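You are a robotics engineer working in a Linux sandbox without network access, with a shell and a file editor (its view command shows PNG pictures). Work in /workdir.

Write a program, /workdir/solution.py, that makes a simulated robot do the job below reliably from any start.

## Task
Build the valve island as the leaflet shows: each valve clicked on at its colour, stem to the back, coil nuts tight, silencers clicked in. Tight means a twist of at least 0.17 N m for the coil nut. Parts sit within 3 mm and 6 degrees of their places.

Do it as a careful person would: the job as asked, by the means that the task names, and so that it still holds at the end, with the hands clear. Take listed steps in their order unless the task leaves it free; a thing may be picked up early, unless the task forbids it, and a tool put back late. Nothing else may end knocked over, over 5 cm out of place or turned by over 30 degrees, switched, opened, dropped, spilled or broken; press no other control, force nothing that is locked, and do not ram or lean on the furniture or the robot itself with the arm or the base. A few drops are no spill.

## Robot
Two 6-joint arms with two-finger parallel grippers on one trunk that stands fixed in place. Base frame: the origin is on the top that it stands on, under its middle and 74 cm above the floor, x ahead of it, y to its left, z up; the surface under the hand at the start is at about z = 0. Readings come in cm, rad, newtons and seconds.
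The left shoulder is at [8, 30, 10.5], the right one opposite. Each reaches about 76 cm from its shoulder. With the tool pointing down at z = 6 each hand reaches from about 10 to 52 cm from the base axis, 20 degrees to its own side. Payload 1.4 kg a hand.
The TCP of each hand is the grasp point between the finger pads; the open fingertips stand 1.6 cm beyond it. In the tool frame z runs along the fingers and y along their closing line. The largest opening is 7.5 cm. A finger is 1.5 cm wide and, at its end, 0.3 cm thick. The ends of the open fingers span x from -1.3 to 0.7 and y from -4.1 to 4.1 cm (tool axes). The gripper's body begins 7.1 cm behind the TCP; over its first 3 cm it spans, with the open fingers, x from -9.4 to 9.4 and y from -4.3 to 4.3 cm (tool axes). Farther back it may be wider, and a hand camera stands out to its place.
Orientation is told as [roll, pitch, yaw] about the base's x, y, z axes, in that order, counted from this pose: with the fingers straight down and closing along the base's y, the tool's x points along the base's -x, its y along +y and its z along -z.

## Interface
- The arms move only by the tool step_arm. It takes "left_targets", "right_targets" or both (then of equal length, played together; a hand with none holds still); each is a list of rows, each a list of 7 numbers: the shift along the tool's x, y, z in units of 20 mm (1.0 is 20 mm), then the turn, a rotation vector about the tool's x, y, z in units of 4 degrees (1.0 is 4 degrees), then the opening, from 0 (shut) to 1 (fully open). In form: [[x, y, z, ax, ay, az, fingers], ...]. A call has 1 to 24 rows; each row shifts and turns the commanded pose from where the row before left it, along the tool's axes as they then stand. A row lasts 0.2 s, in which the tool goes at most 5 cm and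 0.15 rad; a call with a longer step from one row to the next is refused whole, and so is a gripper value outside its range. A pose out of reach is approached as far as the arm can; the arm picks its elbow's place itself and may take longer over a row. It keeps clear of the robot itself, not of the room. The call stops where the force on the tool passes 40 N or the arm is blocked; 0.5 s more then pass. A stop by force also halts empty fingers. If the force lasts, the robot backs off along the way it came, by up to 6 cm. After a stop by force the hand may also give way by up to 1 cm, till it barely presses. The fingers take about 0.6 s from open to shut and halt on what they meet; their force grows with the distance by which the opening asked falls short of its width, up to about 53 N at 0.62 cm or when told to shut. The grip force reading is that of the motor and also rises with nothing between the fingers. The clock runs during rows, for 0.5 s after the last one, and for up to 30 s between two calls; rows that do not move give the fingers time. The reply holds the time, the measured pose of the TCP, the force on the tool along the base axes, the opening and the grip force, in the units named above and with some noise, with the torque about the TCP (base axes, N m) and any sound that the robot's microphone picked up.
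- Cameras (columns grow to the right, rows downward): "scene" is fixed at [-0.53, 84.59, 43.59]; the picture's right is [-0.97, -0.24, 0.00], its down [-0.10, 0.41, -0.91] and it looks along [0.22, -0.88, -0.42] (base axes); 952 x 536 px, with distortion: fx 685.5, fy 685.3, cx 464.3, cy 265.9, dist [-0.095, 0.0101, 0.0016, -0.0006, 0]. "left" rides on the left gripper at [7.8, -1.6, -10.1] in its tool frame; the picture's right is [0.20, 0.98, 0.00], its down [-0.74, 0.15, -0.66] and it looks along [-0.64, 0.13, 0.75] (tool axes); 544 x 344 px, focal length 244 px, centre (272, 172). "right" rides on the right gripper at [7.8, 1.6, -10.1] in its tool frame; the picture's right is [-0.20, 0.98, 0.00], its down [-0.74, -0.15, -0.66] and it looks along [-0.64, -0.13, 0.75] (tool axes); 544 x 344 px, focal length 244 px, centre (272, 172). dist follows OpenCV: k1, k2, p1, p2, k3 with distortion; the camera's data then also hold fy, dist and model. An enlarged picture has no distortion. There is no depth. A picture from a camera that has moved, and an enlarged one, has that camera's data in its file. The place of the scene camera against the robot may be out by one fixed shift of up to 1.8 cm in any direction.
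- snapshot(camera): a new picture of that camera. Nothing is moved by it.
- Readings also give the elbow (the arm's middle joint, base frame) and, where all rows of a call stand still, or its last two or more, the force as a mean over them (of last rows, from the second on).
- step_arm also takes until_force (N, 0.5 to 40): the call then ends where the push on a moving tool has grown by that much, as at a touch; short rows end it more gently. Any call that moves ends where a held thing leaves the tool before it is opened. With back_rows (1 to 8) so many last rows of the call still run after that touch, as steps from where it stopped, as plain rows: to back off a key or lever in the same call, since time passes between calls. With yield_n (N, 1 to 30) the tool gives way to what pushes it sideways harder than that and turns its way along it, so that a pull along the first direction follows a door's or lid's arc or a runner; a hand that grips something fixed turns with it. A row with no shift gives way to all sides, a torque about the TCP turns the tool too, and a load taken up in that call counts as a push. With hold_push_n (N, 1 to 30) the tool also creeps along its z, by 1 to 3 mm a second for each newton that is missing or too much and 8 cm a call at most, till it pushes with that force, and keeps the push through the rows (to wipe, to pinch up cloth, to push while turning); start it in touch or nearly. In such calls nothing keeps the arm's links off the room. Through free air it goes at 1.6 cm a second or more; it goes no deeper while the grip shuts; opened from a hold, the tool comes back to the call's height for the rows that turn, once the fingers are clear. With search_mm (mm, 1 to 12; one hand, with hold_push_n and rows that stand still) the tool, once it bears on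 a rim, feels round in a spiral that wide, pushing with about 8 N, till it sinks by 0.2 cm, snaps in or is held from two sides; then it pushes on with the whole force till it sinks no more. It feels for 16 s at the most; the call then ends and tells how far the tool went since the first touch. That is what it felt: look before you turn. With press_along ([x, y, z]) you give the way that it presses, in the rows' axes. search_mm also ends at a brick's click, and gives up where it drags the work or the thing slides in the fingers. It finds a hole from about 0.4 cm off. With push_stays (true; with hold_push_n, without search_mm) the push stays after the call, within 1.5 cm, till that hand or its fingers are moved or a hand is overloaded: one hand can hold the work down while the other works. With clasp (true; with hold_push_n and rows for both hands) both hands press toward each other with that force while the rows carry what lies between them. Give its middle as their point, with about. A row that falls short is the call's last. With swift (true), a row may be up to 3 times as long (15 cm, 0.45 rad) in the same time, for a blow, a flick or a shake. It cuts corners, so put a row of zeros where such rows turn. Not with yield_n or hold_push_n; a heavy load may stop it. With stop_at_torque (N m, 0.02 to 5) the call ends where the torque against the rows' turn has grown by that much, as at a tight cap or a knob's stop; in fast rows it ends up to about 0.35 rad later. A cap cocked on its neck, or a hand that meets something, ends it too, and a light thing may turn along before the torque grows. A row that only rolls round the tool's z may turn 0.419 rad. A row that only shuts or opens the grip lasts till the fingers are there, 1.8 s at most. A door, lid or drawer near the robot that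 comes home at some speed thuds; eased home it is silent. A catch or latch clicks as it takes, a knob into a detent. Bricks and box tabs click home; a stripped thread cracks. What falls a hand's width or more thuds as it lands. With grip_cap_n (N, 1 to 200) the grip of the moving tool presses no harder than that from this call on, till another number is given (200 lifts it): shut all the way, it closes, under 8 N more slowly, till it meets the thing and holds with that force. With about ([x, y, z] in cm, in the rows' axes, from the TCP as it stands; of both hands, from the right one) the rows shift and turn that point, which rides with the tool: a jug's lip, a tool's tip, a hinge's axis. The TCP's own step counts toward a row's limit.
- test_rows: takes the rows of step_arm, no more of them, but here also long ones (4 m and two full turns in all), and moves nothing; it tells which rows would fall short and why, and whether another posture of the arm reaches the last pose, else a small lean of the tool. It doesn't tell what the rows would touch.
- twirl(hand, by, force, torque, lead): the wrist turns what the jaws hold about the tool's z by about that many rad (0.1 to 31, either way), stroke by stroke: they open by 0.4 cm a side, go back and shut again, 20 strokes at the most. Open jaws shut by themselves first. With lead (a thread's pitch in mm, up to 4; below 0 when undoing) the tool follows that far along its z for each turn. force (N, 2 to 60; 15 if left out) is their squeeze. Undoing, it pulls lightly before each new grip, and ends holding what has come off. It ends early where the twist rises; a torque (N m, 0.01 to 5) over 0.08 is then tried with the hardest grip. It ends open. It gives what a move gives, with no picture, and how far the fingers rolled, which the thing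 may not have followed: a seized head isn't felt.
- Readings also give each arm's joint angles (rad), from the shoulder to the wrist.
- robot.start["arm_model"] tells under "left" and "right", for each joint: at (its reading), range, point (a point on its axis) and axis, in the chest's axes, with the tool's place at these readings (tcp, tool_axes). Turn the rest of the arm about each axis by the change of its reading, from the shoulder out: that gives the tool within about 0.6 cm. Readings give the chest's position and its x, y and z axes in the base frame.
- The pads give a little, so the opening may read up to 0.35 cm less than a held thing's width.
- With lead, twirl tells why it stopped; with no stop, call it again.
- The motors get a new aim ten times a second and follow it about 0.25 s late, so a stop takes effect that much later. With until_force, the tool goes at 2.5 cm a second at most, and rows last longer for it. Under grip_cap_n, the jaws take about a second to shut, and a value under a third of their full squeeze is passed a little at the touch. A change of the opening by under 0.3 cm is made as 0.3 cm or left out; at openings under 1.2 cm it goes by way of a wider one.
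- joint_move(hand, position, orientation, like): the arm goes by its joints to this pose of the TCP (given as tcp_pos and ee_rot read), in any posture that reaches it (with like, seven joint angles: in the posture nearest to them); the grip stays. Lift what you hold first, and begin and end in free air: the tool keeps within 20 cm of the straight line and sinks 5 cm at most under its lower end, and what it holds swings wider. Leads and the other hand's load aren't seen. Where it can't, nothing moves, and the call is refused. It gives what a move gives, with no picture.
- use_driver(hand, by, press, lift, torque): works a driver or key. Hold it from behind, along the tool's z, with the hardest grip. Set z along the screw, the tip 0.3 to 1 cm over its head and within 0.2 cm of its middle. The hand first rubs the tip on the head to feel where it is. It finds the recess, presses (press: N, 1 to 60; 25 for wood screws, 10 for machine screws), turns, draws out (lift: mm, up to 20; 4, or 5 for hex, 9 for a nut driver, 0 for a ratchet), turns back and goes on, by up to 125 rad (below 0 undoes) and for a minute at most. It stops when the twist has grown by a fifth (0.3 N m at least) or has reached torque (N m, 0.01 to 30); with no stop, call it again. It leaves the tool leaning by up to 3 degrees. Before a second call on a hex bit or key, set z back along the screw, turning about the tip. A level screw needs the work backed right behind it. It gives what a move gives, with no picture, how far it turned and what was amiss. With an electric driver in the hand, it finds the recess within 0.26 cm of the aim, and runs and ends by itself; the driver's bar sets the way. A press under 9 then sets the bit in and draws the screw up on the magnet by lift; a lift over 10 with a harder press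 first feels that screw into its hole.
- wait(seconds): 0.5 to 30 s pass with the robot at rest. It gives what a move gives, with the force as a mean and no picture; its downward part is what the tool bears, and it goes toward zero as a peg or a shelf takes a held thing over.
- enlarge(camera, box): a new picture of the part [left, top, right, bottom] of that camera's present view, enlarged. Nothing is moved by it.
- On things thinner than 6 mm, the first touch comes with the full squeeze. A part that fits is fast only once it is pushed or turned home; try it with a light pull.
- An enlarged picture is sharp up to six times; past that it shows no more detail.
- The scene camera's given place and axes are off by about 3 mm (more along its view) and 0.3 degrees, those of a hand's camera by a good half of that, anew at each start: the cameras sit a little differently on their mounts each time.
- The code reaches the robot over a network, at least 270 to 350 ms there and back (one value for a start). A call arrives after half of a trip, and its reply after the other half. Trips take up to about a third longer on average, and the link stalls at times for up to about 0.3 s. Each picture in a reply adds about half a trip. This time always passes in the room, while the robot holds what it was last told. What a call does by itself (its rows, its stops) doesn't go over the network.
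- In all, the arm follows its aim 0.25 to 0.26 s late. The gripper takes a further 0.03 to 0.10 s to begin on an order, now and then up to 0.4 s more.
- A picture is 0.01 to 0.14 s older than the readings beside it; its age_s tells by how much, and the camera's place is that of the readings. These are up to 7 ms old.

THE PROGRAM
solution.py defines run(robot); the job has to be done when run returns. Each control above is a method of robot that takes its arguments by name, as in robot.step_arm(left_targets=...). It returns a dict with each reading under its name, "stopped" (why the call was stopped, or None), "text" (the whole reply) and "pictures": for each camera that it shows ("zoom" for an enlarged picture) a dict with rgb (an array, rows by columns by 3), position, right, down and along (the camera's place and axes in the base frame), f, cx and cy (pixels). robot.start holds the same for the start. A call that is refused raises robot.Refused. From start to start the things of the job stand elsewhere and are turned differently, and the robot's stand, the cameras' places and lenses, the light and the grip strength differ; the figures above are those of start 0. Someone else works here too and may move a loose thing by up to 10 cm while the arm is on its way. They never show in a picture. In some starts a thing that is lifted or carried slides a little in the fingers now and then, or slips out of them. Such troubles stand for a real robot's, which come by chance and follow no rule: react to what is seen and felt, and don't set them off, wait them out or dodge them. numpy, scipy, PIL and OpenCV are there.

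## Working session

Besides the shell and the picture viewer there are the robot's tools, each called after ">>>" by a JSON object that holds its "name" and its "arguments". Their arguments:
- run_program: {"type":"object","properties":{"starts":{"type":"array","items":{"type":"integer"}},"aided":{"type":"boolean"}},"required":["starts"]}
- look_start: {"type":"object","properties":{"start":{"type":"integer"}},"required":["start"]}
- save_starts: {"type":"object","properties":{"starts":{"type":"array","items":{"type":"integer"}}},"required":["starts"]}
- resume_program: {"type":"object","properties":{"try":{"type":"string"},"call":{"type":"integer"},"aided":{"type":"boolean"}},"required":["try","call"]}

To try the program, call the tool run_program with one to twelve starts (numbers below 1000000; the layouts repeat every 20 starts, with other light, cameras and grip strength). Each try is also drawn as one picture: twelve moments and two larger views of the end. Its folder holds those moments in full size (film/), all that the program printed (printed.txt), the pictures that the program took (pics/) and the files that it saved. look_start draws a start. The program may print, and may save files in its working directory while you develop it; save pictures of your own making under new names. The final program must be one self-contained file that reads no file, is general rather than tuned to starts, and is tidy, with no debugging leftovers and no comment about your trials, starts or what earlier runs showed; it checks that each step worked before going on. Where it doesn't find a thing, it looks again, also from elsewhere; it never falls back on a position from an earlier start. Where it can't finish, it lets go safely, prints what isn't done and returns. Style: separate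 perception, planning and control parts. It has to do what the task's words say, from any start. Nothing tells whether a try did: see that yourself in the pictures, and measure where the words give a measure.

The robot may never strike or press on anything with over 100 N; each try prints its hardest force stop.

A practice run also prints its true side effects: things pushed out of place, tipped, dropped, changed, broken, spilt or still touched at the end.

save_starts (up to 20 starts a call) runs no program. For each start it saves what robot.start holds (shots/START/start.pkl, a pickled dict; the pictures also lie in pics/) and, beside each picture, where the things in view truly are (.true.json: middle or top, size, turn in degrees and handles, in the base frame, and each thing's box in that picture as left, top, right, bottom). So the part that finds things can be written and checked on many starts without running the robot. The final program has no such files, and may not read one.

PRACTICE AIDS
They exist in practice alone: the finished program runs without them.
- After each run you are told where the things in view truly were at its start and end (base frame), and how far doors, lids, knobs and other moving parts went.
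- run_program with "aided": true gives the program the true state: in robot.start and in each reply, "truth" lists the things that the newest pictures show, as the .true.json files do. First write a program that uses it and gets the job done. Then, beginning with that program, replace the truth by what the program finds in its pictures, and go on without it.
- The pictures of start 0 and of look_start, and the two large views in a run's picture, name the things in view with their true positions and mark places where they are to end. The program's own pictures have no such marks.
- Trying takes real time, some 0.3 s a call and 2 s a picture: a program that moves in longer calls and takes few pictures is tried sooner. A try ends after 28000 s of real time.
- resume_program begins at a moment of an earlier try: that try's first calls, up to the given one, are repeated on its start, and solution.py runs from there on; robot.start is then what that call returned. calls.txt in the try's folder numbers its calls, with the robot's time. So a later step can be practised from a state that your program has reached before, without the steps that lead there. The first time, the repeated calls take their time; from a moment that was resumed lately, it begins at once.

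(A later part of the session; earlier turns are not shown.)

```bash
cd /workdir; cat src/h_control.py src/i_skills.py
```

```text
# ======================================================================================
# Control: moving an arm whose joints are soft and have friction
# ======================================================================================

LET_GO = 1.5
ROW_UNITS, ROW_GRAIN = np.repeat([2.0, 4 * DEG], 3), 0.005


class Trouble(Exception):
    """A step did not go as planned."""


class Barred(Trouble):
    """A move was not begun, as there is no room for it."""


class Friction:
    """How far each joint's aim leads it at rest: a bias, plus a band in the direction that it last moved."""

    BANDS = np.array([0.005, 0.016, 0.017, 0.018, 0.011, 0.013])

    def __init__(self):
        self.state = np.c_[np.zeros(6), self.BANDS]
        self.covariance = np.array([np.diag([0.3 * b, 0.3 * b]) ** 2 for b in self.BANDS])

    def lead(self, sides):
        return self.state[:, 0] + sides * self.state[:, 1]

    def side(self, lead):
        return np.clip((lead - self.state[:, 0]) / self.state[:, 1], -1, 1)

    def learn(self, lead, sides, sliding, travel):
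        for j, band in enumerate(self.BANDS):
            change = min(travel, 0.5) + 0.01
            P = self.covariance[j] + change * np.diag([0.4 * band, 0.2 * band]) ** 2
            row = np.array([1, sides[j]])
            miss = lead[j] - row @ self.state[j]
            if abs(sides[j]) == 1 and (sliding[j] or miss * sides[j] > 0):
                gain = P @ row / (row @ P @ row + 0.0007 ** 2)
                self.state[j] += gain * miss
                P = P - np.outer(gain, row @ P)
            self.state[j] = np.clip(self.state[j], (-3 * band, 0.4 * band), (3 * band, 2 * band))
            self.covariance[j] = P


class Arm:
    """One arm. Postures are readings of the joints; poses are true poses, as far as they are known."""

    def __init__(self, robot, hand, calibration):
        self.robot, self.hand, self.calibration = robot, hand, calibration
        self.chain, self.friction = calibration.chains[hand], Friction()
        self.opening, self.clicked, self.in_step = FULL_OPENING, False, False
        self.aim, self.trim = read_pose(robot.start, hand), np.eye(4)
        self._read(robot.start)

    def _read(self, reply):
        self.reply = reply
        self.q = self.chain.backward(read_pose(reply, self.hand))
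        self.width, self.twist = reply[self.hand + "_width"], reply[self.hand + "_torque"][2]
        self.clicked = self.clicked or "snap" in reply["text"] or "click" in reply["text"]

    @property
    def pose(self):
        return self.trim @ self.calibration.tool(self.hand, self.q)

    def posture(self, T):
        return self.calibration.leaning_posture(self.hand, inverse(self.trim) @ T)

    def trim_by(self, shot):
        """Takes the tool's pose from a shot, for as long as the hand stays near."""
        self.trim = shot.tool @ inverse(self.calibration.tool(self.hand, shot.q))

    def _rows(self, aims, opening):
        """The rows that lead from the commanded pose through others, rounded as the robot rounds them; and their end."""
        aim, rows = self.aim, []
        for T in aims:
            row = np.rint(to_step(inverse(aim) @ T) / ROW_UNITS / ROW_GRAIN) * ROW_GRAIN
            aim = aim @ from_step(row * ROW_UNITS)
            rows.append([*row.tolist(), opening / FULL_OPENING])
        return {self.hand + "_targets": rows}, aim

    def _play(self, aims, **options):
        """Plays commanded poses, one row each."""
        for first in range(0, len(aims), 24):
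            rows, end = self._rows(aims[first:first + 24], self.opening)
            reply = self.robot.step_arm(**rows, **options)
            self._read(reply)
            self.aim = end
            if reply["stopped"] or "out of reach" in reply["text"]:
                self.aim, self.in_step = self.chain.forward(self.q), False
                if "would meet" in reply["text"]:
                    self.chain.barred.append(self.q)
                raise Trouble("the %s arm was stopped: %s" % (self.hand, reply["stopped"] or "out of reach"))

    def _test(self, aims):
        """Asks the robot whether commanded poses keep clear of itself, also once a grip is opened; notes any that does not."""
        aims = aims[::-1][::len(aims) // 24 + 1][::-1]
        rows, _ = self._rows(aims, self.opening or min(FULL_OPENING, self.width + LET_GO))
        short = re.search(r"row (\d+): the arm would meet", self.robot.test_rows(**rows)["text"])
        if short:
            self.chain.barred.append(self.chain.backward(aims[int(short[1]) - 1]))
            raise Barred("the %s arm would meet the robot" % self.hand)

    def get_in_step(self):
        """Makes the commanded pose known, as it is not at first or after a stop. The hand must be in free air."""
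        if not self.in_step:
            position, orientation, like = (self.reply[self.hand + name] for name in ("_tcp_pos", "_ee_rot", "_joint angles"))
            aim = read_pose(self.reply, self.hand)
            try:
                self._read(self.robot.joint_move(hand=self.hand, position=position, orientation=orientation, like=like))
            except self.robot.Refused:
                return
            self.aim, self.in_step = aim, True

    def _aims(self, postures):
        """Commanded poses for joint aims, with no step longer than a row may be."""
        aims = [self.aim]
        for T in self.chain.forward(np.clip(postures, self.chain.limits[:, 0] + 0.003, self.chain.limits[:, 1] - 0.003)):
            distance, angle = separation(aims[-1], T)
            count = int(max(distance / 4.6, angle / 0.14)) + 1
            aims += [between(aims[-1], T, k / count) for k in range(1, count + 1)]
        return aims[1:]

    def follow(self, path, speed, rest=0, free=True, test=False):
        """Goes through postures at a speed in cm a row, with the aims leading by the joints' friction.

        Rest is a number of still rows at the end; free tells that the hand touches nothing; test has the way tried first.
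        """
        start, lead = self.q, self.chain.backward(self.aim) - self.q
        path = eased(self.chain, np.vstack([start, path]), speed)
        sides, anchor, aims = 0.7 * self.friction.side(lead), start, []
        for q in path:
            moving = np.abs(q - anchor) > 0.0006
            sides, anchor = np.where(moving, np.sign(q - anchor), sides), np.where(moving, q, anchor)
            aims.append(q + self.friction.lead(sides))
        aims = self._aims(np.array(aims))
        if test:
            self._test(aims)
        self._play(aims + aims[-1:] * rest)
        if free and self.in_step:
            travel = np.abs(np.diff(np.vstack([start, path]), axis=0)).sum(0)
            sliding = ((self.q - start) * sides > 0.001) | (travel > 0.1)
            self.friction.learn(self.chain.backward(self.aim) - self.q, sides, sliding, travel.max())

    def line(self, T, speed=1.5, **options):
        """Goes straight to a pose."""
        start = self.pose
        self.follow(self.posture([between(start, T, s) for s in np.linspace(0, 1, 7)[1:]]), speed, **options)

    def hop(self, shift):
        """Goes a short way in a single row, which can lead out of a posture that the robot does not allow."""
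        aims = [shifted(self.aim, shift)] * 2
        self._test(aims)
        self._play(aims)

    def settle(self, T, within, tries, vertical=0.3, worst=0.45):
        """Works the tool to a pose that is near, in pulses that just overcome the joints' friction.

        A miss in height counts by the share that vertical gives; one beyond the worst is trouble.
        """
        friction = copy.deepcopy(self.friction)
        for pulses_left in range(tries, -1, -1):
            start, error, way = self.q, self.posture(T) - self.q, T[:3, 3] - self.pose[:3, 3]
            miss = np.linalg.norm(way * (1, 1, vertical))
            if not pulses_left or miss < within and np.abs(error[3:]).max() < 0.012:
                break
            slope = self.chain.slope(start, np.zeros(3))
            error[3:] *= np.abs(error[3:]) > 0.008
            error[:3] = np.linalg.solve(slope[:3].T, way - error[3:] @ slope[3:])
            error[:3] *= np.abs(error[:3]) * np.linalg.norm(slope[:3], axis=1) > 0.02
            sides = np.sign(error)
            aims = self._aims(start + np.array([0.7 * error + self.friction.lead(sides)] * 3 + [error + self.friction.lead(0)]))
            self._play(aims)
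            self.friction.learn(self.chain.backward(aims[-2]) - self.q, sides, (self.q - start) * sides > 0.001, 0.03)
        if miss > within: log("    unsettled", way, tries, self.q)  #dev
        if np.linalg.norm(way) > 0.3:
            self.friction = friction
        if miss > worst:
            self.friction, self.in_step = Friction(), False
            raise Trouble("the %s hand does not get to its place" % self.hand)

    def press(self, T, force, point, rows=4):
        """Aims at a pose, and beyond it so far that a point of the tool presses with a force."""
        q = self.posture(T)
        push = self.chain.wind_up(q, force, point)
        aim = q + push + self.friction.lead(np.clip(push / 0.005, -1, 1))
        aims = self._aims(np.linspace(self.chain.backward(self.aim), aim, rows + 1)[1:])
        self._play(aims + aims[-1:])

    def relax(self):
        """Lets the joints' aims rest where the joints are."""
        aims = np.linspace(self.chain.backward(self.aim), self.q + self.friction.lead(0), 4)[1:]
        self._play(self._aims(aims))

    def fingers(self, opening, force=None):
        self.opening = float(np.clip(opening, 0, FULL_OPENING))
        options = {} if force is None else {"grip_cap_n": force}
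        self._play([self.aim] * 2, **options)


def eased(chain, path, speed):
    """Postures along a path, one a row, that start and end gently."""
    share = np.linspace(0, len(path) - 1, 8 * len(path))
    fine = np.array([np.interp(share, np.arange(len(path)), column) for column in path.T]).T
    steps = np.maximum(np.linalg.norm(np.diff(chain.forward(fine)[:, :3, 3], axis=0), axis=1),
                       25 * np.linalg.norm(np.diff(fine, axis=0), axis=1))
    along = np.r_[0, np.cumsum(steps + 1e-9)]
    count = int(along[-1] / speed) + min(4, 1 + int(2 * along[-1] / speed))
    pace = np.minimum(np.minimum(np.arange(count) + 1.5, count - np.arange(count)), 4)
    marks = np.cumsum(pace) / pace.sum() * along[-1]
    return np.array([np.interp(marks, along, column) for column in fine.T]).T


# ======================================================================================
# Control: looking, travelling, taking and setting down
# ======================================================================================

SURVEY = np.array([[0.5, -0.3, 1.9, 1.4, 2.3, -1.8], [0.5, 0, 1.7, 1.3, 1.1, 1.8], [0.2, 0, 1.7, 1.3, 0.9, 1.6],
                   [0, -0.3, 1.9, 1.4, 1.2, 1.3], [-0.5, 0, 1.5, 1.3, 1.3, 1.3], [-0.6, -0.1, 1.7, 1.4, 1.1, 1.8]])
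RISEN = np.array([0, 0, 1.55, 1.35, 1.57, 0])
TRAVEL_SPEED, SHUT, EMPTY, SLIPPED = 3.5, 0.4, 0.6, 0.45
FIRM_GRIP, SOFT_GRIP = 200, 14


class Worker:
    """The two arms with their cameras. One arm works at a time; the other is parked."""

    def __init__(self, robot):
        self.robot, self.calibration = robot, Calibration(robot.start)
        self.scene, self.random = Scene(self.calibration), np.random.default_rng(0)
        self.arms = {hand: Arm(robot, hand, self.calibration) for hand in HANDS}
        self.lenses = {hand: lens_of(robot.start["pictures"][hand]) for hand in HANDS}
        self.arm, self.balance, self.held = self.arms[HANDS[0]], {}, None

    def room(self, without=None):
        return Room(self.scene, self.arm.hand, {hand: arm.q for hand, arm in self.arms.items()}, without)

    def shoot(self, points=None):
        """Takes a picture; if points are given, one that is enlarged round them."""
        hand = self.arm.hand
        if points is None:
            picture = self.robot.snapshot(camera=hand)["pictures"][hand]
        else:
            box = zoom_box(self.lenses[hand], moved(inverse(self.calibration.camera(hand, self.arm.q)), points))
            picture = self.robot.enlarge(camera=hand, box=box)["pictures"]["zoom"]
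        shot = Shot(picture, hand, self.arm.width, self.calibration, self.balance.get(hand))
        if points is None:
            self.balance[hand] = shot.view.balance
        keep(shot, picture)  #dev
        return shot

    def use(self, hand):
        if hand != self.arm.hand:
            self.park()
            self.arm = self.arms[hand]

    def park(self):
        if np.abs(self.arm.q - PARKED).max() > 0.1:
            self.travel(PARKED)

    def travel(self, q, opening=None):
        """Takes the arm to a posture by a free route. The fingers change their opening once they are there."""
        arm = self.arm
        load = None if self.held is None else moved(self.held.grip, self.held.kind.shape.skin)
        arm.get_in_step()
        arm.trim = np.eye(4)
        path = self.room().route(arm.q, q, max(arm.width, opening or 0), load)
        if path is None:
            arm.chain.barred.append(q)
            raise Barred("no free route")
        arm.follow(path, TRAVEL_SPEED, rest=1, test=True)
        if opening not in (None, arm.opening):
            arm.fingers(opening)

    def hover(self, hand, tool, rise, opening=None):
        """Takes a hand to a height above a tool pose."""
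        self.use(hand)
        self.travel(self.calibration.leaning_posture(hand, shifted(tool, rise * Z)), opening)

    def rise(self, height):
        self.arm.line(shifted(self.arm.pose, height * Z), 1.0, rest=1, free=False)

    def look_at(self, points, distance, normals=None):
        """Takes a picture of points from the best viewpoint of either hand. Returns None if there is none."""
        views = []
        for hand, arm in self.arms.items():
            room = Room(self.scene, hand, dict.fromkeys(HANDS, PARKED))
            views.append((*room.viewpoint(arm.q, points, distance, self.random, normals), hand))
        _, q, hand = max(views, key=lambda view: view[0])
        if q is None:
            return None
        self.use(hand)
        self.travel(q, SHUT)
        shot = self.shoot()
        self.scene.sight_manifold(shot)
        return shot

    def _tour(self, postures, via):
        """Takes a picture in each posture; the arm comes and goes by way of another, and ends parked."""
        self.arm.opening = SHUT
        self.arm.get_in_step()
        self.arm.follow(via[None], TRAVEL_SPEED)
        for q in postures:
            self.arm.follow(q[None], TRAVEL_SPEED, rest=1)
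            yield self.shoot()
        self.arm.follow(np.array([via, PARKED]), TRAVEL_SPEED)

    def survey(self, jitter, hands):
        """Looks over the table with both hands, calibrates at least so many of them on the manifold and finds the parts."""
        scene, shots = self.scene, {}
        for hand, self.arm in self.arms.items():
            shots[hand] = list(self._tour(SURVEY + jitter * self.random.uniform(-1, 1, SURVEY.shape), RISEN))
        found = [hand for hand in HANDS if scene.find_manifold(shots[hand])]
        if not found:
            raise Trouble("the manifold was not found")
        for shot in sum((shots[hand] for hand in found), []):
            if shot.sighted is None:
                scene.sight_manifold(shot)
        for hand in sorted(HANDS, key=found.count):
            self.arm = self.arms[hand]
            for shot in self._tour(manifold_views(scene, hand), READY):
                shots[hand].append(shot)
                if hand in found:
                    scene.sight_manifold(shot)
                elif scene.find_manifold([shot]):
                    found.append(hand)
        if len(found) < hands:
            raise Trouble("the manifold was not seen by both hands")
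        shots = sum((shots[hand] for hand in found), [])
        log("survey", found, [s.sighted is not None for s in shots])  #dev
        scene.take_stock(shots)

    def find(self, kind):
        """Looks for a part that is missing, from ever new places."""
        scene, missing, shots = self.scene, self.scene.missing(kind), []
        near, fallen = scene.last_seen.pop(kind, (None, False))
        for place, centre in search_places(scene, near):
            shot = self.look_at(place + CROSS * (7, 7, 0), 25)
            if shot is not None:
                shots = [shot] + shots[:2]
                scene.search(shots, [kind], centre, fallen)
                log("find", kind.name, place, missing, scene.missing(kind))  #dev
                if scene.missing(kind) < missing:
                    scene.carve(shots)
                    return
        scene.last_seen[kind] = (near, True)
        raise Trouble("a %s was not found" % kind.name)

    def look_round(self, parts):
        """Looks again at parts and at the room round them, from two places each."""
        for part in parts:
            shots = [self.look_at(part.middle + CROSS * (4, 4, 0), 20, np.array([unit(Z + way)])) for way in (
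                self.random.uniform(-1, 1, 3) * (1, 1, 0) * np.array([[1], [-1]]))]
            self.scene.search(list(filter(None, shots)))
            self.scene.carve(filter(None, shots))
            self.locate(part)

    def read_label(self, coil):
        """Looks at the sides of a coil until it is plain which of them has the label, or until it gives up."""
        for _ in range(6):
            if coil.label_known:
                return
            sides = coil.pose @ CUBE[coil.label >= min(-1.5, coil.label.max() - 1.2)]
            sides = sides[sides[:, 2, 0] < 0.7]
            shot = self.look_at((sides @ (-1.41, 0, COIL_HEIGHT / 2, 1))[:, :3], 15, -sides[:, :3, 0])
            if shot is not None:
                self.locate(coil)
            log("label", coil.label, math.degrees(math.atan2(coil.pose[1, 0], coil.pose[0, 0])) - 90, truth_of(coil))  #dev

    def locate(self, part):
        """Finds the pose of a part that lies under the hand. The height at which it seems to rest tells the hand's own."""
        shape = part.kind.shape
        shot = self.shoot(moved(part.pose, shape.middle + (shape.reach + 1.5) * CROSS))
        others = self.scene.surroundings(shot, part)
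        fit = fit_part(shot, shape, part.pose, resting_doubt(part.pose, 0.4, 6 * DEG, 0.3, DEG), others)
        sag = moved(fit.pose, part.kind.body)[2] - part.middle[2]
        if part.mishaps or fit.quality < GOOD_PART:
            leaning = fit_leaning(shot, part.kind, part.pose, others)
            log("leaning %.2f %.2f" % (fit.quality, leaning.quality), to_step(leaning.pose @ inverse(fit.pose))[3:] / DEG)  #dev
            if leaning.quality > max(fit.quality, GOOD_PART) + 0.08:
                fit, sag = leaning, 0.0
        show(shot, fit, part.kind.name)  #dev
        if fit.quality < GOOD_PART:
            log("locate failed %.2f %.2f" % (fit.quality, fit.share), part.middle, truth_of(part))  #dev
            self.scene.forget(part, part.middle, part.mishaps > 0)
            raise Trouble("the %s is not where it was" % part.kind.name)
        shot.correct(-sag * Z)
        self.arm.trim_by(shot)
        part.pose, part.quality = shifted(fit.pose, -sag * Z), fit.quality
        if part.kind is COIL:
            part.weigh_label(shot, self.scene.surroundings(shot, part))

    def _opening(self, part, tool, width):
        """The widest opening for which there is room round a grasp."""
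        room, q = self.room(part), self.calibration.posture(self.arm.hand, tool)[None]
        openings = np.minimum(width + np.array([2.0, 1.5, 1.1, LEAST_GAP]), FULL_OPENING)
        clear = np.array([room.around(q, opening)[0, 0] for opening in openings])
        return openings[np.argmax(clear >= min(0.35, clear.max() - 0.05))]

    def take(self, move):
        """Goes over a part, makes sure of where it is, grips it and lifts it."""
        self.use(move.hand)
        arm, part = self.arm, move.part
        rise, grasp = rise_over(part.kind, part.pose), inverse(part.pose) @ move.tool
        self.hover(move.hand, move.tool, rise, self._opening(part, move.tool, move.width))
        self.locate(part)
        tool = nearest_tool(part.kind, part.pose, inverse(grasp), move.tool)
        log("take", part.kind.name, move.hand, "shift", (tool - move.tool)[:3, 3], "tilt %d" % math.degrees(math.acos(-tool[2, 2])), "open %.1f" % arm.opening, "sag %.2f" % -arm.trim[2, 3], "q %.2f" % part.quality, truth_of(part), "->", move.place.y)  #dev
        if separation(tool, move.tool)[0] > 0.8 or separation(tool, move.tool)[1] > 12 * DEG:
            raise Trouble("the %s has moved" % part.kind.name)
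        overlap = moved(part.pose, part.kind.shape.corners)[:, 2].max() - moved(tool, FINGER_TIP * Z)[2]
        gap = arm.opening - move.width
        for height in (rise, overlap + 0.6) if gap < 1.3 else (rise,):
            arm.line(shifted(tool, height * Z), test=True)
            arm.settle(shifted(tool, height * Z), gap / 6, tries=3, worst=0.6)
        arm.line(tool, 1.0, rest=1, test=True)
        arm.settle(tool, 0.15, tries=5, vertical=0.5)
        sink = max(0, OVERLAP - 0.1 - overlap) + 0.15 * min(part.mishaps, 2)
        if sink > 0:
            arm.line(shifted(tool, -sink * Z), 0.3, rest=1, free=False)
        miss = (arm.pose - tool)[:3, 3]  #dev
        arm.fingers(0, SOFT_GRIP if part.kind is GASKET else FIRM_GRIP)
        log("  at grasp", miss, "width", arm.width, move.width, arm.reply[arm.hand + "_grasp_force"])  #dev
        if abs(arm.width - move.width + 0.1) > 0.4:
            part.upset()
            raise Trouble("the %s was not gripped well" % part.kind.name)
        part.grip, part.width, self.held = inverse(grasp), arm.width, part
        part.needs_regrasp = part.kind is COIL and not part.label_known
        self.rise(rise)
        self.see_grip()

    def see_grip(self, shot=None):
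        """Measures how the held part sits in the fingers."""
        part = self.held
        if abs(self.arm.width - part.width) > SLIPPED:
            raise Trouble("the %s has slipped" % part.kind.name)
        shot = shot or self.shoot(moved(self.arm.pose @ part.grip, part.kind.shape.middle + 1.3 * part.kind.shape.reach * CROSS))
        part.grip = self.scene.fit_held(shot, part)

    def release(self, pose, rise, seat=None):
        """Lets go of the held part, which then lies at a pose or on a seat, and rises."""
        arm, part = self.arm, self.held
        arm.relax()
        arm.fingers(min(self._opening(part, arm.pose, arm.width), arm.width + LET_GO))
        part.pose, part.seat, part.grip, self.held = pose, seat, None, None
        self.rise(rise)

    def set_down(self, move):
        self.hover(move.hand, move.put, move.place.rise)
        self.see_grip()
        tool = nearest_tool(self.held.kind, move.place.pose, self.held.grip, move.put)
        self.arm.line(shifted(tool, -0.15 * Z), 0.8, rest=1, free=False, test=True)
        self.release(move.place.pose, move.place.rise)

    def lay_down(self):
        """Gets rid of the held part without dropping it."""
        move = plan_lay_down(self.scene, self.held, self.arm.hand, self.arm.pose, self.random)
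        if move is None:
            raise Trouble("there is no room to lay the %s down" % self.held.kind.name)
        self.set_down(move)
        self.scene.forget(move.part, move.part.middle, True)

    def recover(self):
        """After trouble: notes a part that has slipped, frees empty fingers and gets into free air."""
        arm, part = self.arm, self.held
        if part is not None:
            arm.fingers(0)
            if arm.width < EMPTY:
                self.held = None
                self.scene.forget(part, moved(arm.pose @ part.grip, part.kind.body), True)
        elif arm.opening < SHUT:
            arm.fingers(arm.width + 1.2)
        if self.room().clearance(arm.q, arm.width)[0] < 0.8:
            self._back_off()
        arm.get_in_step()
        if self.held is not None and abs(arm.width - part.width) > SLIPPED:
            part.grip, part.width = self.scene.fit_slid(self.shoot(), part), arm.width
            self.lay_down()
        elif self.held is not None:
            self.see_grip()

    def _back_off(self):
        """Rises into free air; in one hop, and also to a side, if the robot itself is in the way."""
        arm, room = self.arm, self.room()
        least = min(0, room.joint_margin(arm.pose, 0))
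        if room.joint_margin(arm.pose, 3.5) >= least:
            with contextlib.suppress(Trouble):
                arm.line(shifted(arm.pose, 3.5 * Z), 1.0, rest=1, free=False, test=True)
                return
        for shift in 3.5 * Z + 2.5 * np.array([0 * X, X, -X, Y, -Y]):
            if room.joint_margin(shifted(arm.pose, shift), 0) >= least:
                with contextlib.suppress(Trouble):
                    arm.hop(shift)
                    return
```

```bash
cd /workdir; cat src/j_fitting.py src/k_job.py
```

```text
# ======================================================================================
# Control: mounting parts on the manifold, and tightening the nuts
# ======================================================================================

NUDGES = 0.15 * np.array([0 * X, 0 * X, X, -X, Y, -Y])
SEAT_SHIFT, SEAT_TURN, COIL_TURN = 0.22, 4 * DEG, 5.2 * DEG
PLACE_SHIFT, PLACE_TURN = 0.3, 6 * DEG
STRADDLE, WIDE_OF_COIL, WIDE_OF_NUT = 1.8, 4.4, 5.2
RUNNING_GRIP, TURNING_SPEED = 25, 3.4
THREAD_PITCH, FREE_TURNS, MOST_TURNS, SLACK_STEPS = 0.1, 5.3, 10, 40


class TwistGauge:
    """Tells from the wrist's torque, less what it reads while the nut runs free, whether the nut seats and is tight."""

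    SEATING, TIGHT = 0.13, 0.32

    def __init__(self):
        self.idle, self.firm, self.patience = [0.1], [0.0, 0.0], 0

    def note(self, reading):
        twist = reading - np.median(self.idle)
        if self.seating:
            self.firm.append(twist)
        elif twist < self.SEATING:
            self.idle.append(reading)
        self.patience = 8 if twist > self.SEATING else max(0, self.patience - 1)

    @property
    def seating(self):
        return self.patience > 0

    @property
    def tight(self):
        return np.mean(sorted(self.firm)[-2:]) > self.TIGHT


class Fitter(Worker):
    """A worker that also mounts parts."""

    def __init__(self, robot):
        super().__init__(robot)
        self.gauges = collections.defaultdict(TwistGauge)

    def _sighted_shot(self, points):
        """A picture in which the manifold has been sighted, if possible one enlarged round points; or None."""
        for zoom in (points, None):
            shot = self.shoot(zoom)
            if self.scene.sight_manifold(shot):
                return shot
        return None

    def see_island(self, seat, more=()):
        """Measures the hand against the manifold, from a picture round a seat."""
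        shot = self._sighted_shot(np.vstack([moved(seat, CROSS * (4, 7, 3)), *more]))
        if shot is None:
            raise Trouble("the manifold was not seen")
        self.arm.trim_by(shot)
        return shot

    def _see_held_at(self, y):
        part, grip = self.held, self.held.grip
        self.see_grip(self.see_island(seat_pose(self.scene, part.kind, y), moved(self.arm.pose @ grip, part.kind.shape.corners)))
        if angle_between(grip[:3, 2], part.grip[:3, 2]) > 14 * DEG:
            raise Trouble("the %s has swung in the fingers" % part.kind.name)

    def _goal(self, y, above, nudge=0):
        """The tool's pose that has the held part over its seat."""
        kind = self.held.kind
        return shifted(nearest_tool(kind, seat_pose(self.scene, kind, y, above), self.held.grip, self.arm.pose), nudge)

    def _height(self, y):
        """How far the held part is above its seat."""
        return (self.arm.pose @ self.held.grip - seat_pose(self.scene, self.held.kind, y))[2, 3]

    def _click(self, tool, point, most):
        """Presses ever harder at a point of the tool. Tells whether a click was heard."""
        for force in np.arange(10, most + 1, 3):
            try:
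                self.arm.press(tool, -force * Z, point)
            except Trouble:
                if not self.arm.clicked:
                    raise
            log("   push", force, (self.arm.pose - tool)[:3, 3], self.arm.reply[self.arm.hand + "_ft_force"], self.arm.clicked)  #dev
            if self.arm.clicked or (self.arm.pose - tool)[2, 3] < -0.3:
                break
        return self.arm.clicked

    def _lower(self, y, nudge):
        """Lines the held part up with its pins, stem or hole, and lowers it with a light push."""
        arm, entry = self.arm, self.held.kind.seat.entry
        self._see_held_at(y)
        if self._height(y) < entry:
            self.rise(entry + 0.6 - self._height(y))
        arm.line(self._goal(y, entry + 0.35, nudge), 0.8, rest=1)
        arm.settle(self._goal(y, entry + 0.35, nudge), 0.06, tries=3, worst=0.8)
        self._see_held_at(y)
        log("  over", err(self, arm, seat_pose(self.scene, self.held.kind, y)), truth_of(self.held, arm.pose @ self.held.grip))  #dev
        arm.settle(self._goal(y, entry + 0.35, nudge), 0.06, tries=4)
        arm.line(self._goal(y, entry - 0.5, nudge), 0.3, free=False)
        arm.press(self._goal(y, entry - 0.5), -4 * Z, self.held.grip[:3, 3])
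        log("  entered", err(self, arm, seat_pose(self.scene, self.held.kind, y)), arm.reply[arm.hand + "_ft_force"])  #dev

    def _drive(self, y):
        """Takes a lowered part as far home as its grip can. Tells whether it is on its guides."""
        arm, part, kind = self.arm, self.held, self.held.kind
        if self._height(y) > kind.seat.entry - 0.1:
            return False
        if kind is NUT:
            return self._start_thread(y)
        if kind.seat.push:
            if self._click(self._goal(y, 0), part.grip[:3, 3], 22):
                return True
            self._see_held_at(y)
        for height in (kind.seat.entry - 1.3, 0) if kind is COIL else ():
            if self._height(y) < height + 2.9:
                arm.line(self._goal(y, height), 0.5, free=False)
                arm.press(self._goal(y, height), -3 * Z, part.grip[:3, 3])
        return self._height(y) < kind.seat.caught

    def mount(self, move):
        """Puts the held part on its seat and lets go; a nut is only started on its thread."""
        arm, part, y, kind = self.arm, self.held, move.place.y, self.held.kind
        self.hover(arm.hand, plan_nut_entry(self.scene, move) if kind is NUT else move.put, move.place.rise)
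        arm.clicked = False
        for nudge in NUDGES:
            self._lower(y, nudge)
            if self._drive(y):
                break
            arm.relax()
            self.rise(1)
        else:
            part.needs_regrasp = True
            raise Trouble("the %s does not go on" % kind.name)
        part.home = arm.clicked or not kind.seat.push
        self.release(seat_pose(self.scene, kind, y), rise_over(kind, np.eye(4)) + 0.5, y)

    def secure(self, part):
        """Looks whether a part sits on its seat, presses it down if it is not home, and notes how it is left."""
        for presses_left in (2, 1, 0):
            off = self.inspect(part)
            if off is None:
                self.scene.forget(part, part.middle, True)
                raise Trouble("the %s is not on its seat" % part.kind.name)
            if part.home and np.abs(off[:2]).max() < 0.4 and off[2] < SEAT_SHIFT and np.abs(off[3:]).max() < SEAT_TURN:
                part.firm, part.pose = True, seat_pose(self.scene, part.kind, part.seat)
                return
            if not presses_left or np.abs(off[:2]).max() > 0.4 or abs(off[5]) > SEAT_TURN:
                break
            self.press_down(part)
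        part.seat = None
        part.upset()
        raise Trouble("the %s does not sit well" % part.kind.name)

    def inspect(self, part):
        """A part's small step from its seat, seen from where the hand is or else from elsewhere; None if it is not there."""
        seat, off, best = seat_pose(self.scene, part.kind, part.seat), None, FAIR_PART
        for attempt in range(3):
            if attempt:
                self.look_at(moved(seat, part.kind.shape.solids[0].corners), 17)
            shot = self._sighted_shot(moved(seat, CROSS * (4, 7, 4)))
            fit = shot and self.scene.fit_seated(shot, part)
            if fit and fit.quality > best:
                off, best = self.scene.off_seat(shot, part, fit), fit.quality
            if best > GOOD_PART:
                break
        return off

    def review(self):
        """Looks at every part that shows on the island, and more closely at any that seems amiss. Returns the faults."""
        def in_place(part, off):
            if off is not None and part.kind is COIL:
                return abs(off[5]) < PLACE_TURN
            return off is not None and np.linalg.norm(off[:3]) < PLACE_SHIFT and np.linalg.norm(off[3:]) < PLACE_TURN

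        scene = self.scene
        doubtful = [part for part in scene.parts if part.mounted and part.kind is not GASKET]
        shot = self.look_at(moved(scene.manifold, [(-1.5, y, z) for y in PORTS + STATIONS for z in (5, 9)]), 22, -X[None])
        for part in list(doubtful) if shot and shot.sighted is not None else ():
            fit = scene.fit_seated(shot, part)
            if fit.quality > GOOD_PART and in_place(part, scene.off_seat(shot, part, fit)):
                doubtful.remove(part)
        return ["a %s does not seem to be in its place" % part.kind.name
                for part in doubtful if not in_place(part, self.inspect(part))]

    def _come_down(self, part, tip, above, opening, yaw_step, turn=0.0):
        """Brings the fingertips to some way above a height on a seated part, which may be turned on its seat.

        Returns the tool's pose for that height and no turn.
        """
        hand, tool = plan_upright(self.scene, part, tip, opening, yaw_step, turn)
        if hand is None:
            raise Trouble("the %s cannot be reached on its seat" % part.kind.name)
        seat, approach = seat_pose(self.scene, part.kind, part.seat), frame(-above * Z, about(2, -turn))
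        self.hover(hand, tool @ approach, rise_over(part.kind, np.eye(4)), opening)
        self.see_island(seat)
        tool = seat_pose(self.scene, part.kind, part.seat) @ inverse(seat) @ tool
        self.arm.line(tool @ approach, 1.0, rest=1)
        self.arm.settle(tool @ approach, 0.1, tries=3)
        return tool

    def press_down(self, part):
        """Presses on the top of a part with the fingertips."""
        kind = part.kind
        top, proud = kind.shape.solids[0].corners[:, 2].max(), part.pose[2, 3] - kind.seat.z
        tool = self._come_down(part, top, proud + 0.5, *((SHUT, 30 * DEG) if kind.round else (STRADDLE, HALF)))
        arm = self.arm
        arm.line(tool, 0.3, free=False)
        if kind.seat.push:
            arm.clicked = False
            self._click(tool, FINGER_TIP * Z, kind.seat.push)
        else:
            arm.press(tool, -5 * Z, FINGER_TIP * Z)
        part.home = True
        arm.relax()
        self.rise(rise_over(kind, np.eye(4)))

    def square_up(self, coil, error):
        """Turns back a coil that has crept round its stem by an angle."""
        tool = self._come_down(coil, 1.6, 0, WIDE_OF_COIL, QUARTER, error)
        arm = self.arm
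        arm.fingers(0, FIRM_GRIP)
        arm.line(tool, 0.5, rest=1, free=False)
        arm.relax()
        arm.fingers(WIDE_OF_COIL)
        self.rise(rise_over(COIL, np.eye(4)))

    def _start_thread(self, y):
        """Gives the held nut a first stroke, leaning on it lightly. Tells whether it then sits on its stem."""
        arm, nut = self.arm, self.held
        tools = plan_first_stroke(self.scene, arm.hand, y, self._goal(y, self._height(y)))
        arm.relax()
        arm.fingers(0, RUNNING_GRIP)
        arm.follow(arm.posture(frame(-0.25 * Z) @ tools), TURNING_SPEED, free=False)
        self._see_held_at(y)
        off = (inverse(seat_pose(self.scene, NUT, y)) @ arm.pose @ nut.grip)[:3, 3]
        log("  started", len(tools), off, truth_of(nut, arm.pose @ nut.grip))  #dev
        nut.turns = len(tools) * STROKE_STEP / FULL
        if np.linalg.norm(off[:2]) < 0.6 and off[2] < NUT.seat.caught or self._holds_against_pull():
            return True
        arm.follow(arm.posture(frame(Z) @ tools[::-1]), TURNING_SPEED, free=False)
        return False

    def _holds_against_pull(self):
        """Tries the held part with a light pull."""
        height = self.arm.pose[2, 3]
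        self.rise(1.2)
        return self.arm.pose[2, 3] < height + 0.45

    def _round_nut(self, nut, yaws, lift=0.0):
        """Tool poses for a grip on a nut, at the height to which it has come down."""
        return upright_tools(seat_pose(self.scene, NUT, nut.seat, max(0, nut.proud - 0.1)), NUT_GRIP + lift, yaws)

    def _turn(self, nut, yaws, lift, **options):
        self.arm.follow(self.arm.posture(self._round_nut(nut, yaws, lift)), TURNING_SPEED, **options)

    def _fingertips(self, nut):
        """Where the fingertips are, from the middle of the top of a nut's coil."""
        return moved(inverse(seat_pose(self.scene, NUT, nut.seat)) @ self.arm.pose, FINGER_TIP * Z)

    def _grip_nut(self, nut, yaw, force):
        self.arm.settle(self._round_nut(nut, [yaw])[0], 0.22, tries=8, vertical=1.0, worst=0.32)
        self.arm.fingers(0, force)
        if abs(self.arm.width - 2.25) > 0.35:
            raise Trouble("the nut was not gripped well")

    def _stroke(self, nut, yaws):
        """Grips the nut and turns it clockwise: lightly while it runs, and in small firm steps once it seats.

        The stroke ends early if the fingertips sink towards the coil. Returns the yaws that were passed.
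        """
        arm, gauge, done = self.arm, self.gauges[nut], 1
        self._grip_nut(nut, yaws[0], FIRM_GRIP if gauge.seating else RUNNING_GRIP)
        while done < len(yaws) and not gauge.tight:
            seating = gauge.seating
            step = yaws[done:][:1 if seating else 12 if nut.turns > FREE_TURNS else 46]
            self._turn(nut, step, -0.05, free=False)
            turns = len(step) * STROKE_STEP / FULL
            done, nut.turns, nut.proud = done + len(step), nut.turns + turns, nut.proud - turns * THREAD_PITCH
            gauge.note(arm.twist)
            log("   twist %.2f" % arm.twist, gauge.seating, "%.2f" % nut.turns, "lead %.3f" % (arm.chain.backward(arm.aim) - arm.q)[5], arm.width, self._fingertips(nut))  #dev
            if self._fingertips(nut)[2] < 0.15:
                break
            if gauge.seating != seating:
                arm.fingers(0, FIRM_GRIP if gauge.seating else RUNNING_GRIP)
        if gauge.seating:
            arm.relax()
        arm.fingers(WIDE_OF_NUT)
        return yaws[:done]

    def _measure_nut(self, nut):
        off = self.inspect(nut)
        if off is None or np.abs(off[:2]).max() > 0.5:
            self.scene.forget(nut, nut.middle, True)
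            raise Trouble("a coil nut is not on its stem")
        nut.proud = max(0, off[2])
        nut.pose = seat_pose(self.scene, NUT, nut.seat, nut.proud)

    def _straddle(self, nut, end):
        """Brings open fingers round a nut, at one end of the longest stroke. Returns the stroke's yaws."""
        hand, yaws = plan_strokes(self.scene, nut.seat)
        if len(yaws) < 8:
            raise Trouble("no hand can turn a coil nut")
        self.hover(hand, self._round_nut(nut, yaws)[end], 2.5, WIDE_OF_NUT)
        self.see_island(seat_pose(self.scene, NUT, nut.seat))
        self.arm.line(self._round_nut(nut, yaws, 0.1)[end], 0.8, rest=1)
        return yaws

    def _run_down(self, nut):
        """Turns a nut stroke by stroke until its twist is well over what is asked."""
        yaws, limit = self._straddle(nut, 0), nut.turns + MOST_TURNS
        while True:
            passed = self._stroke(nut, yaws)
            if self.gauges[nut].tight or nut.turns > limit:
                break
            self._turn(nut, passed[::-1], 0.1, rest=1)
        self.rise(2.5)
        log("tighten", self.arm.hand, len(yaws), self.gauges[nut].tight, np.array(self.gauges[nut].firm), nut.turns)  #dev

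    def _slacken(self, nut):
        """Undoes a nut just enough to free its coil, in small steps; gives up if the fingers roll off it."""
        yaws = self._straddle(nut, -1)[::-1][:SLACK_STEPS]
        self._grip_nut(nut, yaws[0], FIRM_GRIP)
        del self.gauges[nut]
        for yaw in yaws[1:]:
            self._turn(nut, [yaw], 0, free=False)
            nut.turns -= STROKE_STEP / FULL
            log("   slack %.2f" % self.arm.twist, "lead %.3f" % (self.arm.chain.backward(self.arm.aim) - self.arm.q)[5], self.arm.width, self._fingertips(nut))  #dev
            if np.linalg.norm(self._fingertips(nut)[:2]) > 0.5:
                break
        self.arm.relax()
        self.arm.fingers(WIDE_OF_NUT)
        self.rise(2.5)

    def tighten(self, nut):
        """Tightens a nut, and checks that it is down and that its coil has stayed square."""
        self._measure_nut(nut)
        if not self.gauges[nut].tight:
            self._run_down(nut)
            self._measure_nut(nut)
        if nut.proud > SEAT_SHIFT and self.gauges[nut].tight:
            self.press_down(nut)
            self._measure_nut(nut)
        if nut.proud > SEAT_SHIFT or not self.gauges[nut].tight:
            del self.gauges[nut]
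            raise Trouble("a coil nut is not tight")
        coil = next(part for part in self.scene.parts if part.kind is COIL and part.seat == nut.seat)
        off = self.inspect(coil)
        if off is not None and abs(off[5]) > COIL_TURN and coil.mishaps < 3:
            coil.mishaps += 1
            self._slacken(nut)
            self.square_up(coil, off[5])
            raise Trouble("a coil has turned on its stem")
        nut.firm = True


# ======================================================================================
# The job
# ======================================================================================

PATIENCE = 12


class Job:
    """Takes the leaflet's steps in their order, and tries each again after trouble."""

    def __init__(self, robot):
        self.robot, self.fitter = robot, Fitter(robot)
        self.scene, self.attempt = self.fitter.scene, 0

    def steps(self):
        """Each kind of part with the seats that it goes on."""
        valves = [(VALVES[colour], (y,)) for colour, y in zip(self.scene.colours, STATIONS)]
        return [(GASKET, STATIONS), *valves, (COIL, STATIONS), (NUT, STATIONS), (SILENCER, PORTS)]

    def open_seats(self, kind, seats):
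        return [y for y in seats if not any(p.kind is kind and p.seat == y and p.firm for p in self.scene.parts)]

    def undone(self):
        """What is left to do, in words."""
        if self.scene.colours is None:
            return ["everything"]
        return ["%d x %s" % (len(left), kind.name) for kind, seats in self.steps() if (left := self.open_seats(kind, seats))]

    def persist(self, action, *arguments):
        """Does something, and after trouble recovers and does it again. Moves that were not begun count for little."""
        self.attempt = 0
        while True:
            try:
                if self.attempt:
                    self.fitter.recover()
                return action(*arguments)
            except (Trouble, self.robot.Refused) as trouble:
                log("TROUBLE", trouble)  #dev
                save_state(self.fitter, "t%d" % DEV["calls"])  #dev
                self.attempt += 0.15 if isinstance(trouble, Barred) else 1
                if self.attempt >= PATIENCE:
                    raise Trouble(str(trouble)) from trouble

    def survey(self):
        self.fitter.survey(0.15 if self.attempt else 0.0, 2 if self.attempt < 2 else 1)

    def next_move(self, kind, goals):
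        """Has a hand take a part, unless one is held, and tells where that part goes."""
        fitter, scene = self.fitter, self.scene
        move = None
        if fitter.held is None:
            if not scene.loose(kind) or kind in scene.last_seen:
                fitter.find(kind)
            for coil in scene.loose(kind) if kind is COIL else ():
                fitter.read_label(coil)
            move = plan_move(scene, scene.loose(kind), goals, fitter.random, np.clip(self.attempt - 1, 0, 3))
            if move is None:
                fitter.look_round(scene.loose(kind))
                raise Trouble("no %s can be gripped" % kind.name)
            fitter.take(move)
            move = None if move.part.needs_regrasp else adapted(scene, move)
        move = move or plan_held(scene, fitter.held, fitter.arm.hand, fitter.arm.width, goals, fitter.random)
        if move is None:
            fitter.lay_down()
            raise Trouble("the %s cannot be mounted from its grip" % kind.name)
        return move

    def install(self, kind, seats):
        """Gets one more part of a kind onto one of the seats, by way of the table if it must be gripped anew."""
        fitter = self.fitter
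        for _ in range(7):
            started = [p for p in self.scene.parts if p.kind is kind and p.mounted and not p.firm]
            if started:
                return (fitter.tighten if kind is NUT else fitter.secure)(started[0])
            move = self.next_move(kind, [seat_of(self.scene, kind, y) for y in seats])
            (fitter.mount if move.place.final else fitter.set_down)(move)
        raise Trouble("the %s cannot be brought to its seat" % kind.name)

    def build(self):
        """Builds the island. Returns the faults that a last look at it shows."""
        self.persist(self.survey)
        save_state(self.fitter, "survey")  #dev
        for kind, seats in self.steps():
            while left := self.open_seats(kind, seats):
                self.persist(self.install, kind, left)
                save_state(self.fitter, "p%d" % sum(p.mounted for p in self.scene.parts))  #dev
        return self.persist(self.fitter.review)

    def withdraw(self):
        """Lays down what is held, and takes the hands clear."""
        if self.fitter.held is not None:
            self.fitter.recover()
        if self.fitter.held is not None:
            self.fitter.lay_down()
        self.fitter.park()


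def run(robot):
    job = Job(robot)
    try:
        faults = job.build()
    except Trouble as trouble:
        faults = [str(trouble)]
    try:
        job.persist(job.withdraw)
    except Trouble as trouble:
        faults.append("the hands are not clear: %s" % trouble)
    faults += ["not mounted: " + left for left in job.undone()]
    print("Not done: " + "; ".join(faults) if faults else "The valve island is built.")
```

```bash
cd /workdir; cat src/f_kinematics.py; 
```

```text
# ======================================================================================
# Kinematics of the arms, and their calibration against the manifold
# ======================================================================================

HANDS = ("left", "right")
TOOL_DOWN = np.diag([-1.0, 1.0, -1.0])
STIFFNESS = np.array([80.0, 80.0, 80.0, 10.0, 10.0, 10.0])
WRIST_STOP, STRETCHED = math.pi / 2, 0.55


def about(axis, angles):
    """Rotations about one of the three axes, for an array of angles."""
    i, j = (axis + 1) % 3, (axis + 2) % 3
    R = np.zeros((*np.shape(angles), 3, 3))
    R[..., axis, axis] = 1
    R[..., i, i] = R[..., j, j] = np.cos(angles)
    R[..., j, i] = np.sin(angles)
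    R[..., i, j] = -R[..., j, i]
    return R


def read_pose(reply, hand):
    roll, pitch, yaw = reply[hand + "_ee_rot"]
    return frame(reply[hand + "_tcp_pos"], about(2, yaw) @ about(1, pitch) @ about(0, roll) @ TOOL_DOWN)


def read_camera(picture):
    u, _, v = np.linalg.svd(np.c_[picture["right"], picture["down"], picture["along"]])
    return frame(picture["position"], u @ v)


class Chain:
    """An arm with a waist, three pitch joints and a wrist whose two axes meet. Works on arrays of postures."""

    def __init__(self, model, chest):
        used = [i for i, (low, high) in enumerate(model["range"]) if high > low]
        at, points, axes, self.limits = (np.array(model[k], float)[used] for k in ("at", "point", "axis", "range"))
        self.signs = np.sign([axes[0, 2], 1, 1, 1, axes[4, 0], axes[5, 2]])
        self.base = (points[0] + chest) * (1, 1, 0)
        wrist = points[5] + axes[5] * ((points[4] - points[5]) @ axes[5])
        upper, fore = points[2] - points[1], points[3] - points[2]
        self.shoulder = np.array([np.hypot(*(points[1] - points[0])[:2]), points[1, 2] + chest[2]])
        self.lengths = [np.linalg.norm(link) for link in (upper, fore, wrist - points[3])]
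        self.crook = angle_between(upper, fore) - at[2]
        self.tool = np.array(model["tool_axes"]) @ (model["tcp"] - wrist)
        self.barred = []

    def joints(self, q):
        """Where the shoulder, the elbow, the forearm's end and the wrist are."""
        slopes = np.cumsum(q[..., 1:4], axis=-1) + (0, self.crook, 0)
        links = np.stack([np.sin(slopes), np.cos(slopes)], axis=-1) * np.array(self.lengths)[:, None]
        planar = self.shoulder + np.cumsum(np.concatenate([0 * links[..., :1, :], links], axis=-2), axis=-2)
        waist = self.signs[0] * q[..., :1]
        return self.base + np.stack([planar[..., 0] * np.cos(waist), planar[..., 0] * np.sin(waist), planar[..., 1]], -1)

    def wrist_axes(self, q):
        return about(2, self.signs[0] * q[..., 0]) @ about(1, q[..., 1:4].sum(-1) - math.pi)

    def forward(self, q):
        T = np.zeros((*q.shape[:-1], 4, 4))
        T[..., :3, :3] = (self.wrist_axes(q) @ about(0, self.signs[4] * (q[..., 4] - math.pi / 2))
                          @ about(2, self.signs[5] * q[..., 5]) @ TOOL_DOWN)
        T[..., :3, 3] = self.joints(q)[..., 3, :] + T[..., :3, :3] @ self.tool
        T[..., 3, 3] = 1
        return T

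    def backward(self, T):
        """The postures for tool poses, whatever the joints' limits."""
        wrist = T[..., :3, 3] - T[..., :3, :3] @ self.tool - self.base
        waist = np.arctan2(wrist[..., 1], wrist[..., 0])
        R = about(2, -waist) @ T[..., :3, :3] @ TOOL_DOWN
        pitch = np.arctan2(R[..., 0, 2], R[..., 2, 2]) + math.pi
        lean, roll = -np.arcsin(np.clip(R[..., 1, 2], -1, 1)), np.arctan2(R[..., 1, 0], R[..., 1, 1])
        upper, fore, drop = self.lengths
        out = np.hypot(wrist[..., 0], wrist[..., 1]) - drop * np.sin(pitch) - self.shoulder[0]
        up = wrist[..., 2] - drop * np.cos(pitch) - self.shoulder[1]
        bend = np.arccos(np.clip((out ** 2 + up ** 2 - upper ** 2 - fore ** 2) / (2 * upper * fore), -1, 1))
        shoulder = np.arctan2(out, up) - np.arctan2(fore * np.sin(bend), upper + fore * np.cos(bend))
        elbow = bend - self.crook
        return self.signs * np.stack([waist, shoulder, elbow, pitch - shoulder - elbow, lean, roll], -1) + (
            0, 0, 0, 0, math.pi / 2, 0)

    def slope(self, q, point):
        """How a point of the tool moves with each joint."""
        poses = self.forward(q + 1e-5 * np.eye(7, 6))
        places = poses[:, :3, :3] @ point + poses[:, :3, 3]
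        return (places[:6] - places[6]) / 1e-5

    def wind_up(self, q, force, point):
        """How far the joints' aims must lead for the tool to press with a force (N) at a point of its own."""
        return self.slope(q, point) @ force / 100 / STIFFNESS


class Calibration:
    """Where the tools and their cameras truly are for given readings; learnt from sights of the manifold.

    The state holds the manifold's place and turn, then for each arm six joint offsets, a shift and
    a small step of the camera on its mount.
    """

    RESIDUE = spread(0.09, 0.35 * DEG)

    def __init__(self, start):
        self.chains = {h: Chain(start["arm_model"][h], np.array(start["chest position"])) for h in HANDS}
        self.mounts = {h: inverse(read_pose(start, h)) @ read_camera(start["pictures"][h]) for h in HANDS}
        self.rest = {h: self.chains[h].backward(read_pose(start, h)) for h in HANDS}
        arm = np.r_[np.array([1, 1, 1.5, 3.5, 3, 1.5]) * DEG, [0.35] * 3, [0.15] * 3, [0.2 * DEG] * 3]
        self.state, self.covariance = np.zeros(33), np.diag(np.r_[30, 30, 0.3, arm, arm] ** 2)

    def _terms(self, hand, state=None):
        terms = (self.state if state is None else state)[3 + 15 * HANDS.index(hand):][:15]
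        rest = self.chains[hand].forward(self.rest[hand] + np.outer((0, 1), terms[:6]))[:, :3, 3]
        return terms[:6], terms[6:9] + rest[0] - rest[1], terms[9:]

    def manifold(self, state=None):
        x, y, turn = (self.state if state is None else state)[:3]
        return frame((x, y, 0), about(2, turn))

    def tool(self, hand, q, state=None):
        offsets, shift, _ = self._terms(hand, state)
        T = self.chains[hand].forward(q + offsets)
        T[..., :3, 3] += shift
        return T

    def mount(self, hand, state=None):
        return self.mounts[hand] @ from_step(self._terms(hand, state)[2])

    def camera(self, hand, q, state=None):
        return self.tool(hand, q, state) @ self.mount(hand, state)

    def posture(self, hand, T):
        """The readings at which the tool truly is at the given poses."""
        offsets, shift, _ = self._terms(hand)
        T = np.array(T)
        T[..., :3, 3] -= shift
        return self.chains[hand].backward(T) - offsets

    def play(self, hand, q):
        """How much farther the elbow can stretch, and the wrist pitch down, by their readings and by their true angles.

        The two differ the more, the more the arm is stretched.
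        """
        chain, (offsets, shift, _) = self.chains[hand], self._terms(hand)
        upper, fore = np.moveaxis(np.diff(chain.joints(q)[..., :3, :], axis=-2) @ shift, -1, 0)
        span = chain.lengths[0] * chain.lengths[1] * np.sin(np.maximum(q[..., 2] + chain.crook, 0.1))
        elbow, wrist = q[..., 2] + offsets[2] - (upper + fore) / span, q[..., 3] + offsets[3] + upper / span
        return np.minimum(q[..., 2], elbow + 0.1) - STRETCHED, np.minimum(chain.limits[3, 1] - q[..., 3], WRIST_STOP - wrist)

    def margin(self, hand, q):
        """How far postures are from the nearest limit of a joint, or from a stretched elbow."""
        low, high = self.chains[hand].limits.T
        return np.min([np.minimum(q - low, high - q).min(-1), *self.play(hand, q)], axis=0)

    def leaning_posture(self, hand, T):
        """As posture; but where the wrist cannot pitch down so far, the tool leans outward as little as it must."""
        chain, T = self.chains[hand], np.array(T)
        for _ in range(5):
            q = self.posture(hand, T)
            excess, waist = np.maximum(0, 0.035 - self.play(hand, q)[1]), chain.signs[0] * q[..., 0]
            T[..., :3, :3] = about(2, waist) @ about(1, -0.6 * excess) @ about(2, -waist) @ T[..., :3, :3]
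        return q

    def expect(self, hand, q, state=None):
        """The manifold's pose in the camera, its change with the state, and the noise of that model."""
        state = self.state if state is None else state
        seen = [inverse(self.camera(hand, q, x)) @ self.manifold(x) for x in state + 1e-5 * np.eye(34, 33, -1)]
        slope = np.array([to_step(inverse(seen[0]) @ T) for T in seen[1:]]).T / 1e-5
        lever = adjoint(inverse(self.manifold(state)) @ self.tool(hand, q, state))
        return seen[0], slope, lever @ self.RESIDUE @ lever.T

    def doubt(self, hand, q):
        """Covariance of a small step of the manifold, as that camera would see it."""
        _, slope, noise = self.expect(hand, q)
        return slope @ self.covariance @ slope.T + noise

    def learn(self, hand, q, seen, covariance):
        """Takes in the manifold's pose as one camera saw it."""
        state = self.state
        for _ in range(3):
            expected, slope, noise = self.expect(hand, q, state)
            gain = self.covariance @ slope.T @ np.linalg.inv(slope @ self.covariance @ slope.T + noise + covariance)
            state = self.state + gain @ (to_step(inverse(expected) @ seen) + slope @ (state - self.state))
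        self.state = state
        self.covariance = self.covariance - gain @ slope @ self.covariance
        self.covariance = (self.covariance + self.covariance.T) / 2

    def blend(self, hand, q, seen, covariance):
        """The likeliest pose of the manifold in the camera, from a sight of it and from the model."""
        expected, _, noise = self.expect(hand, q)
        return expected @ from_step(noise @ np.linalg.solve(noise + covariance, to_step(inverse(expected) @ seen)))
```

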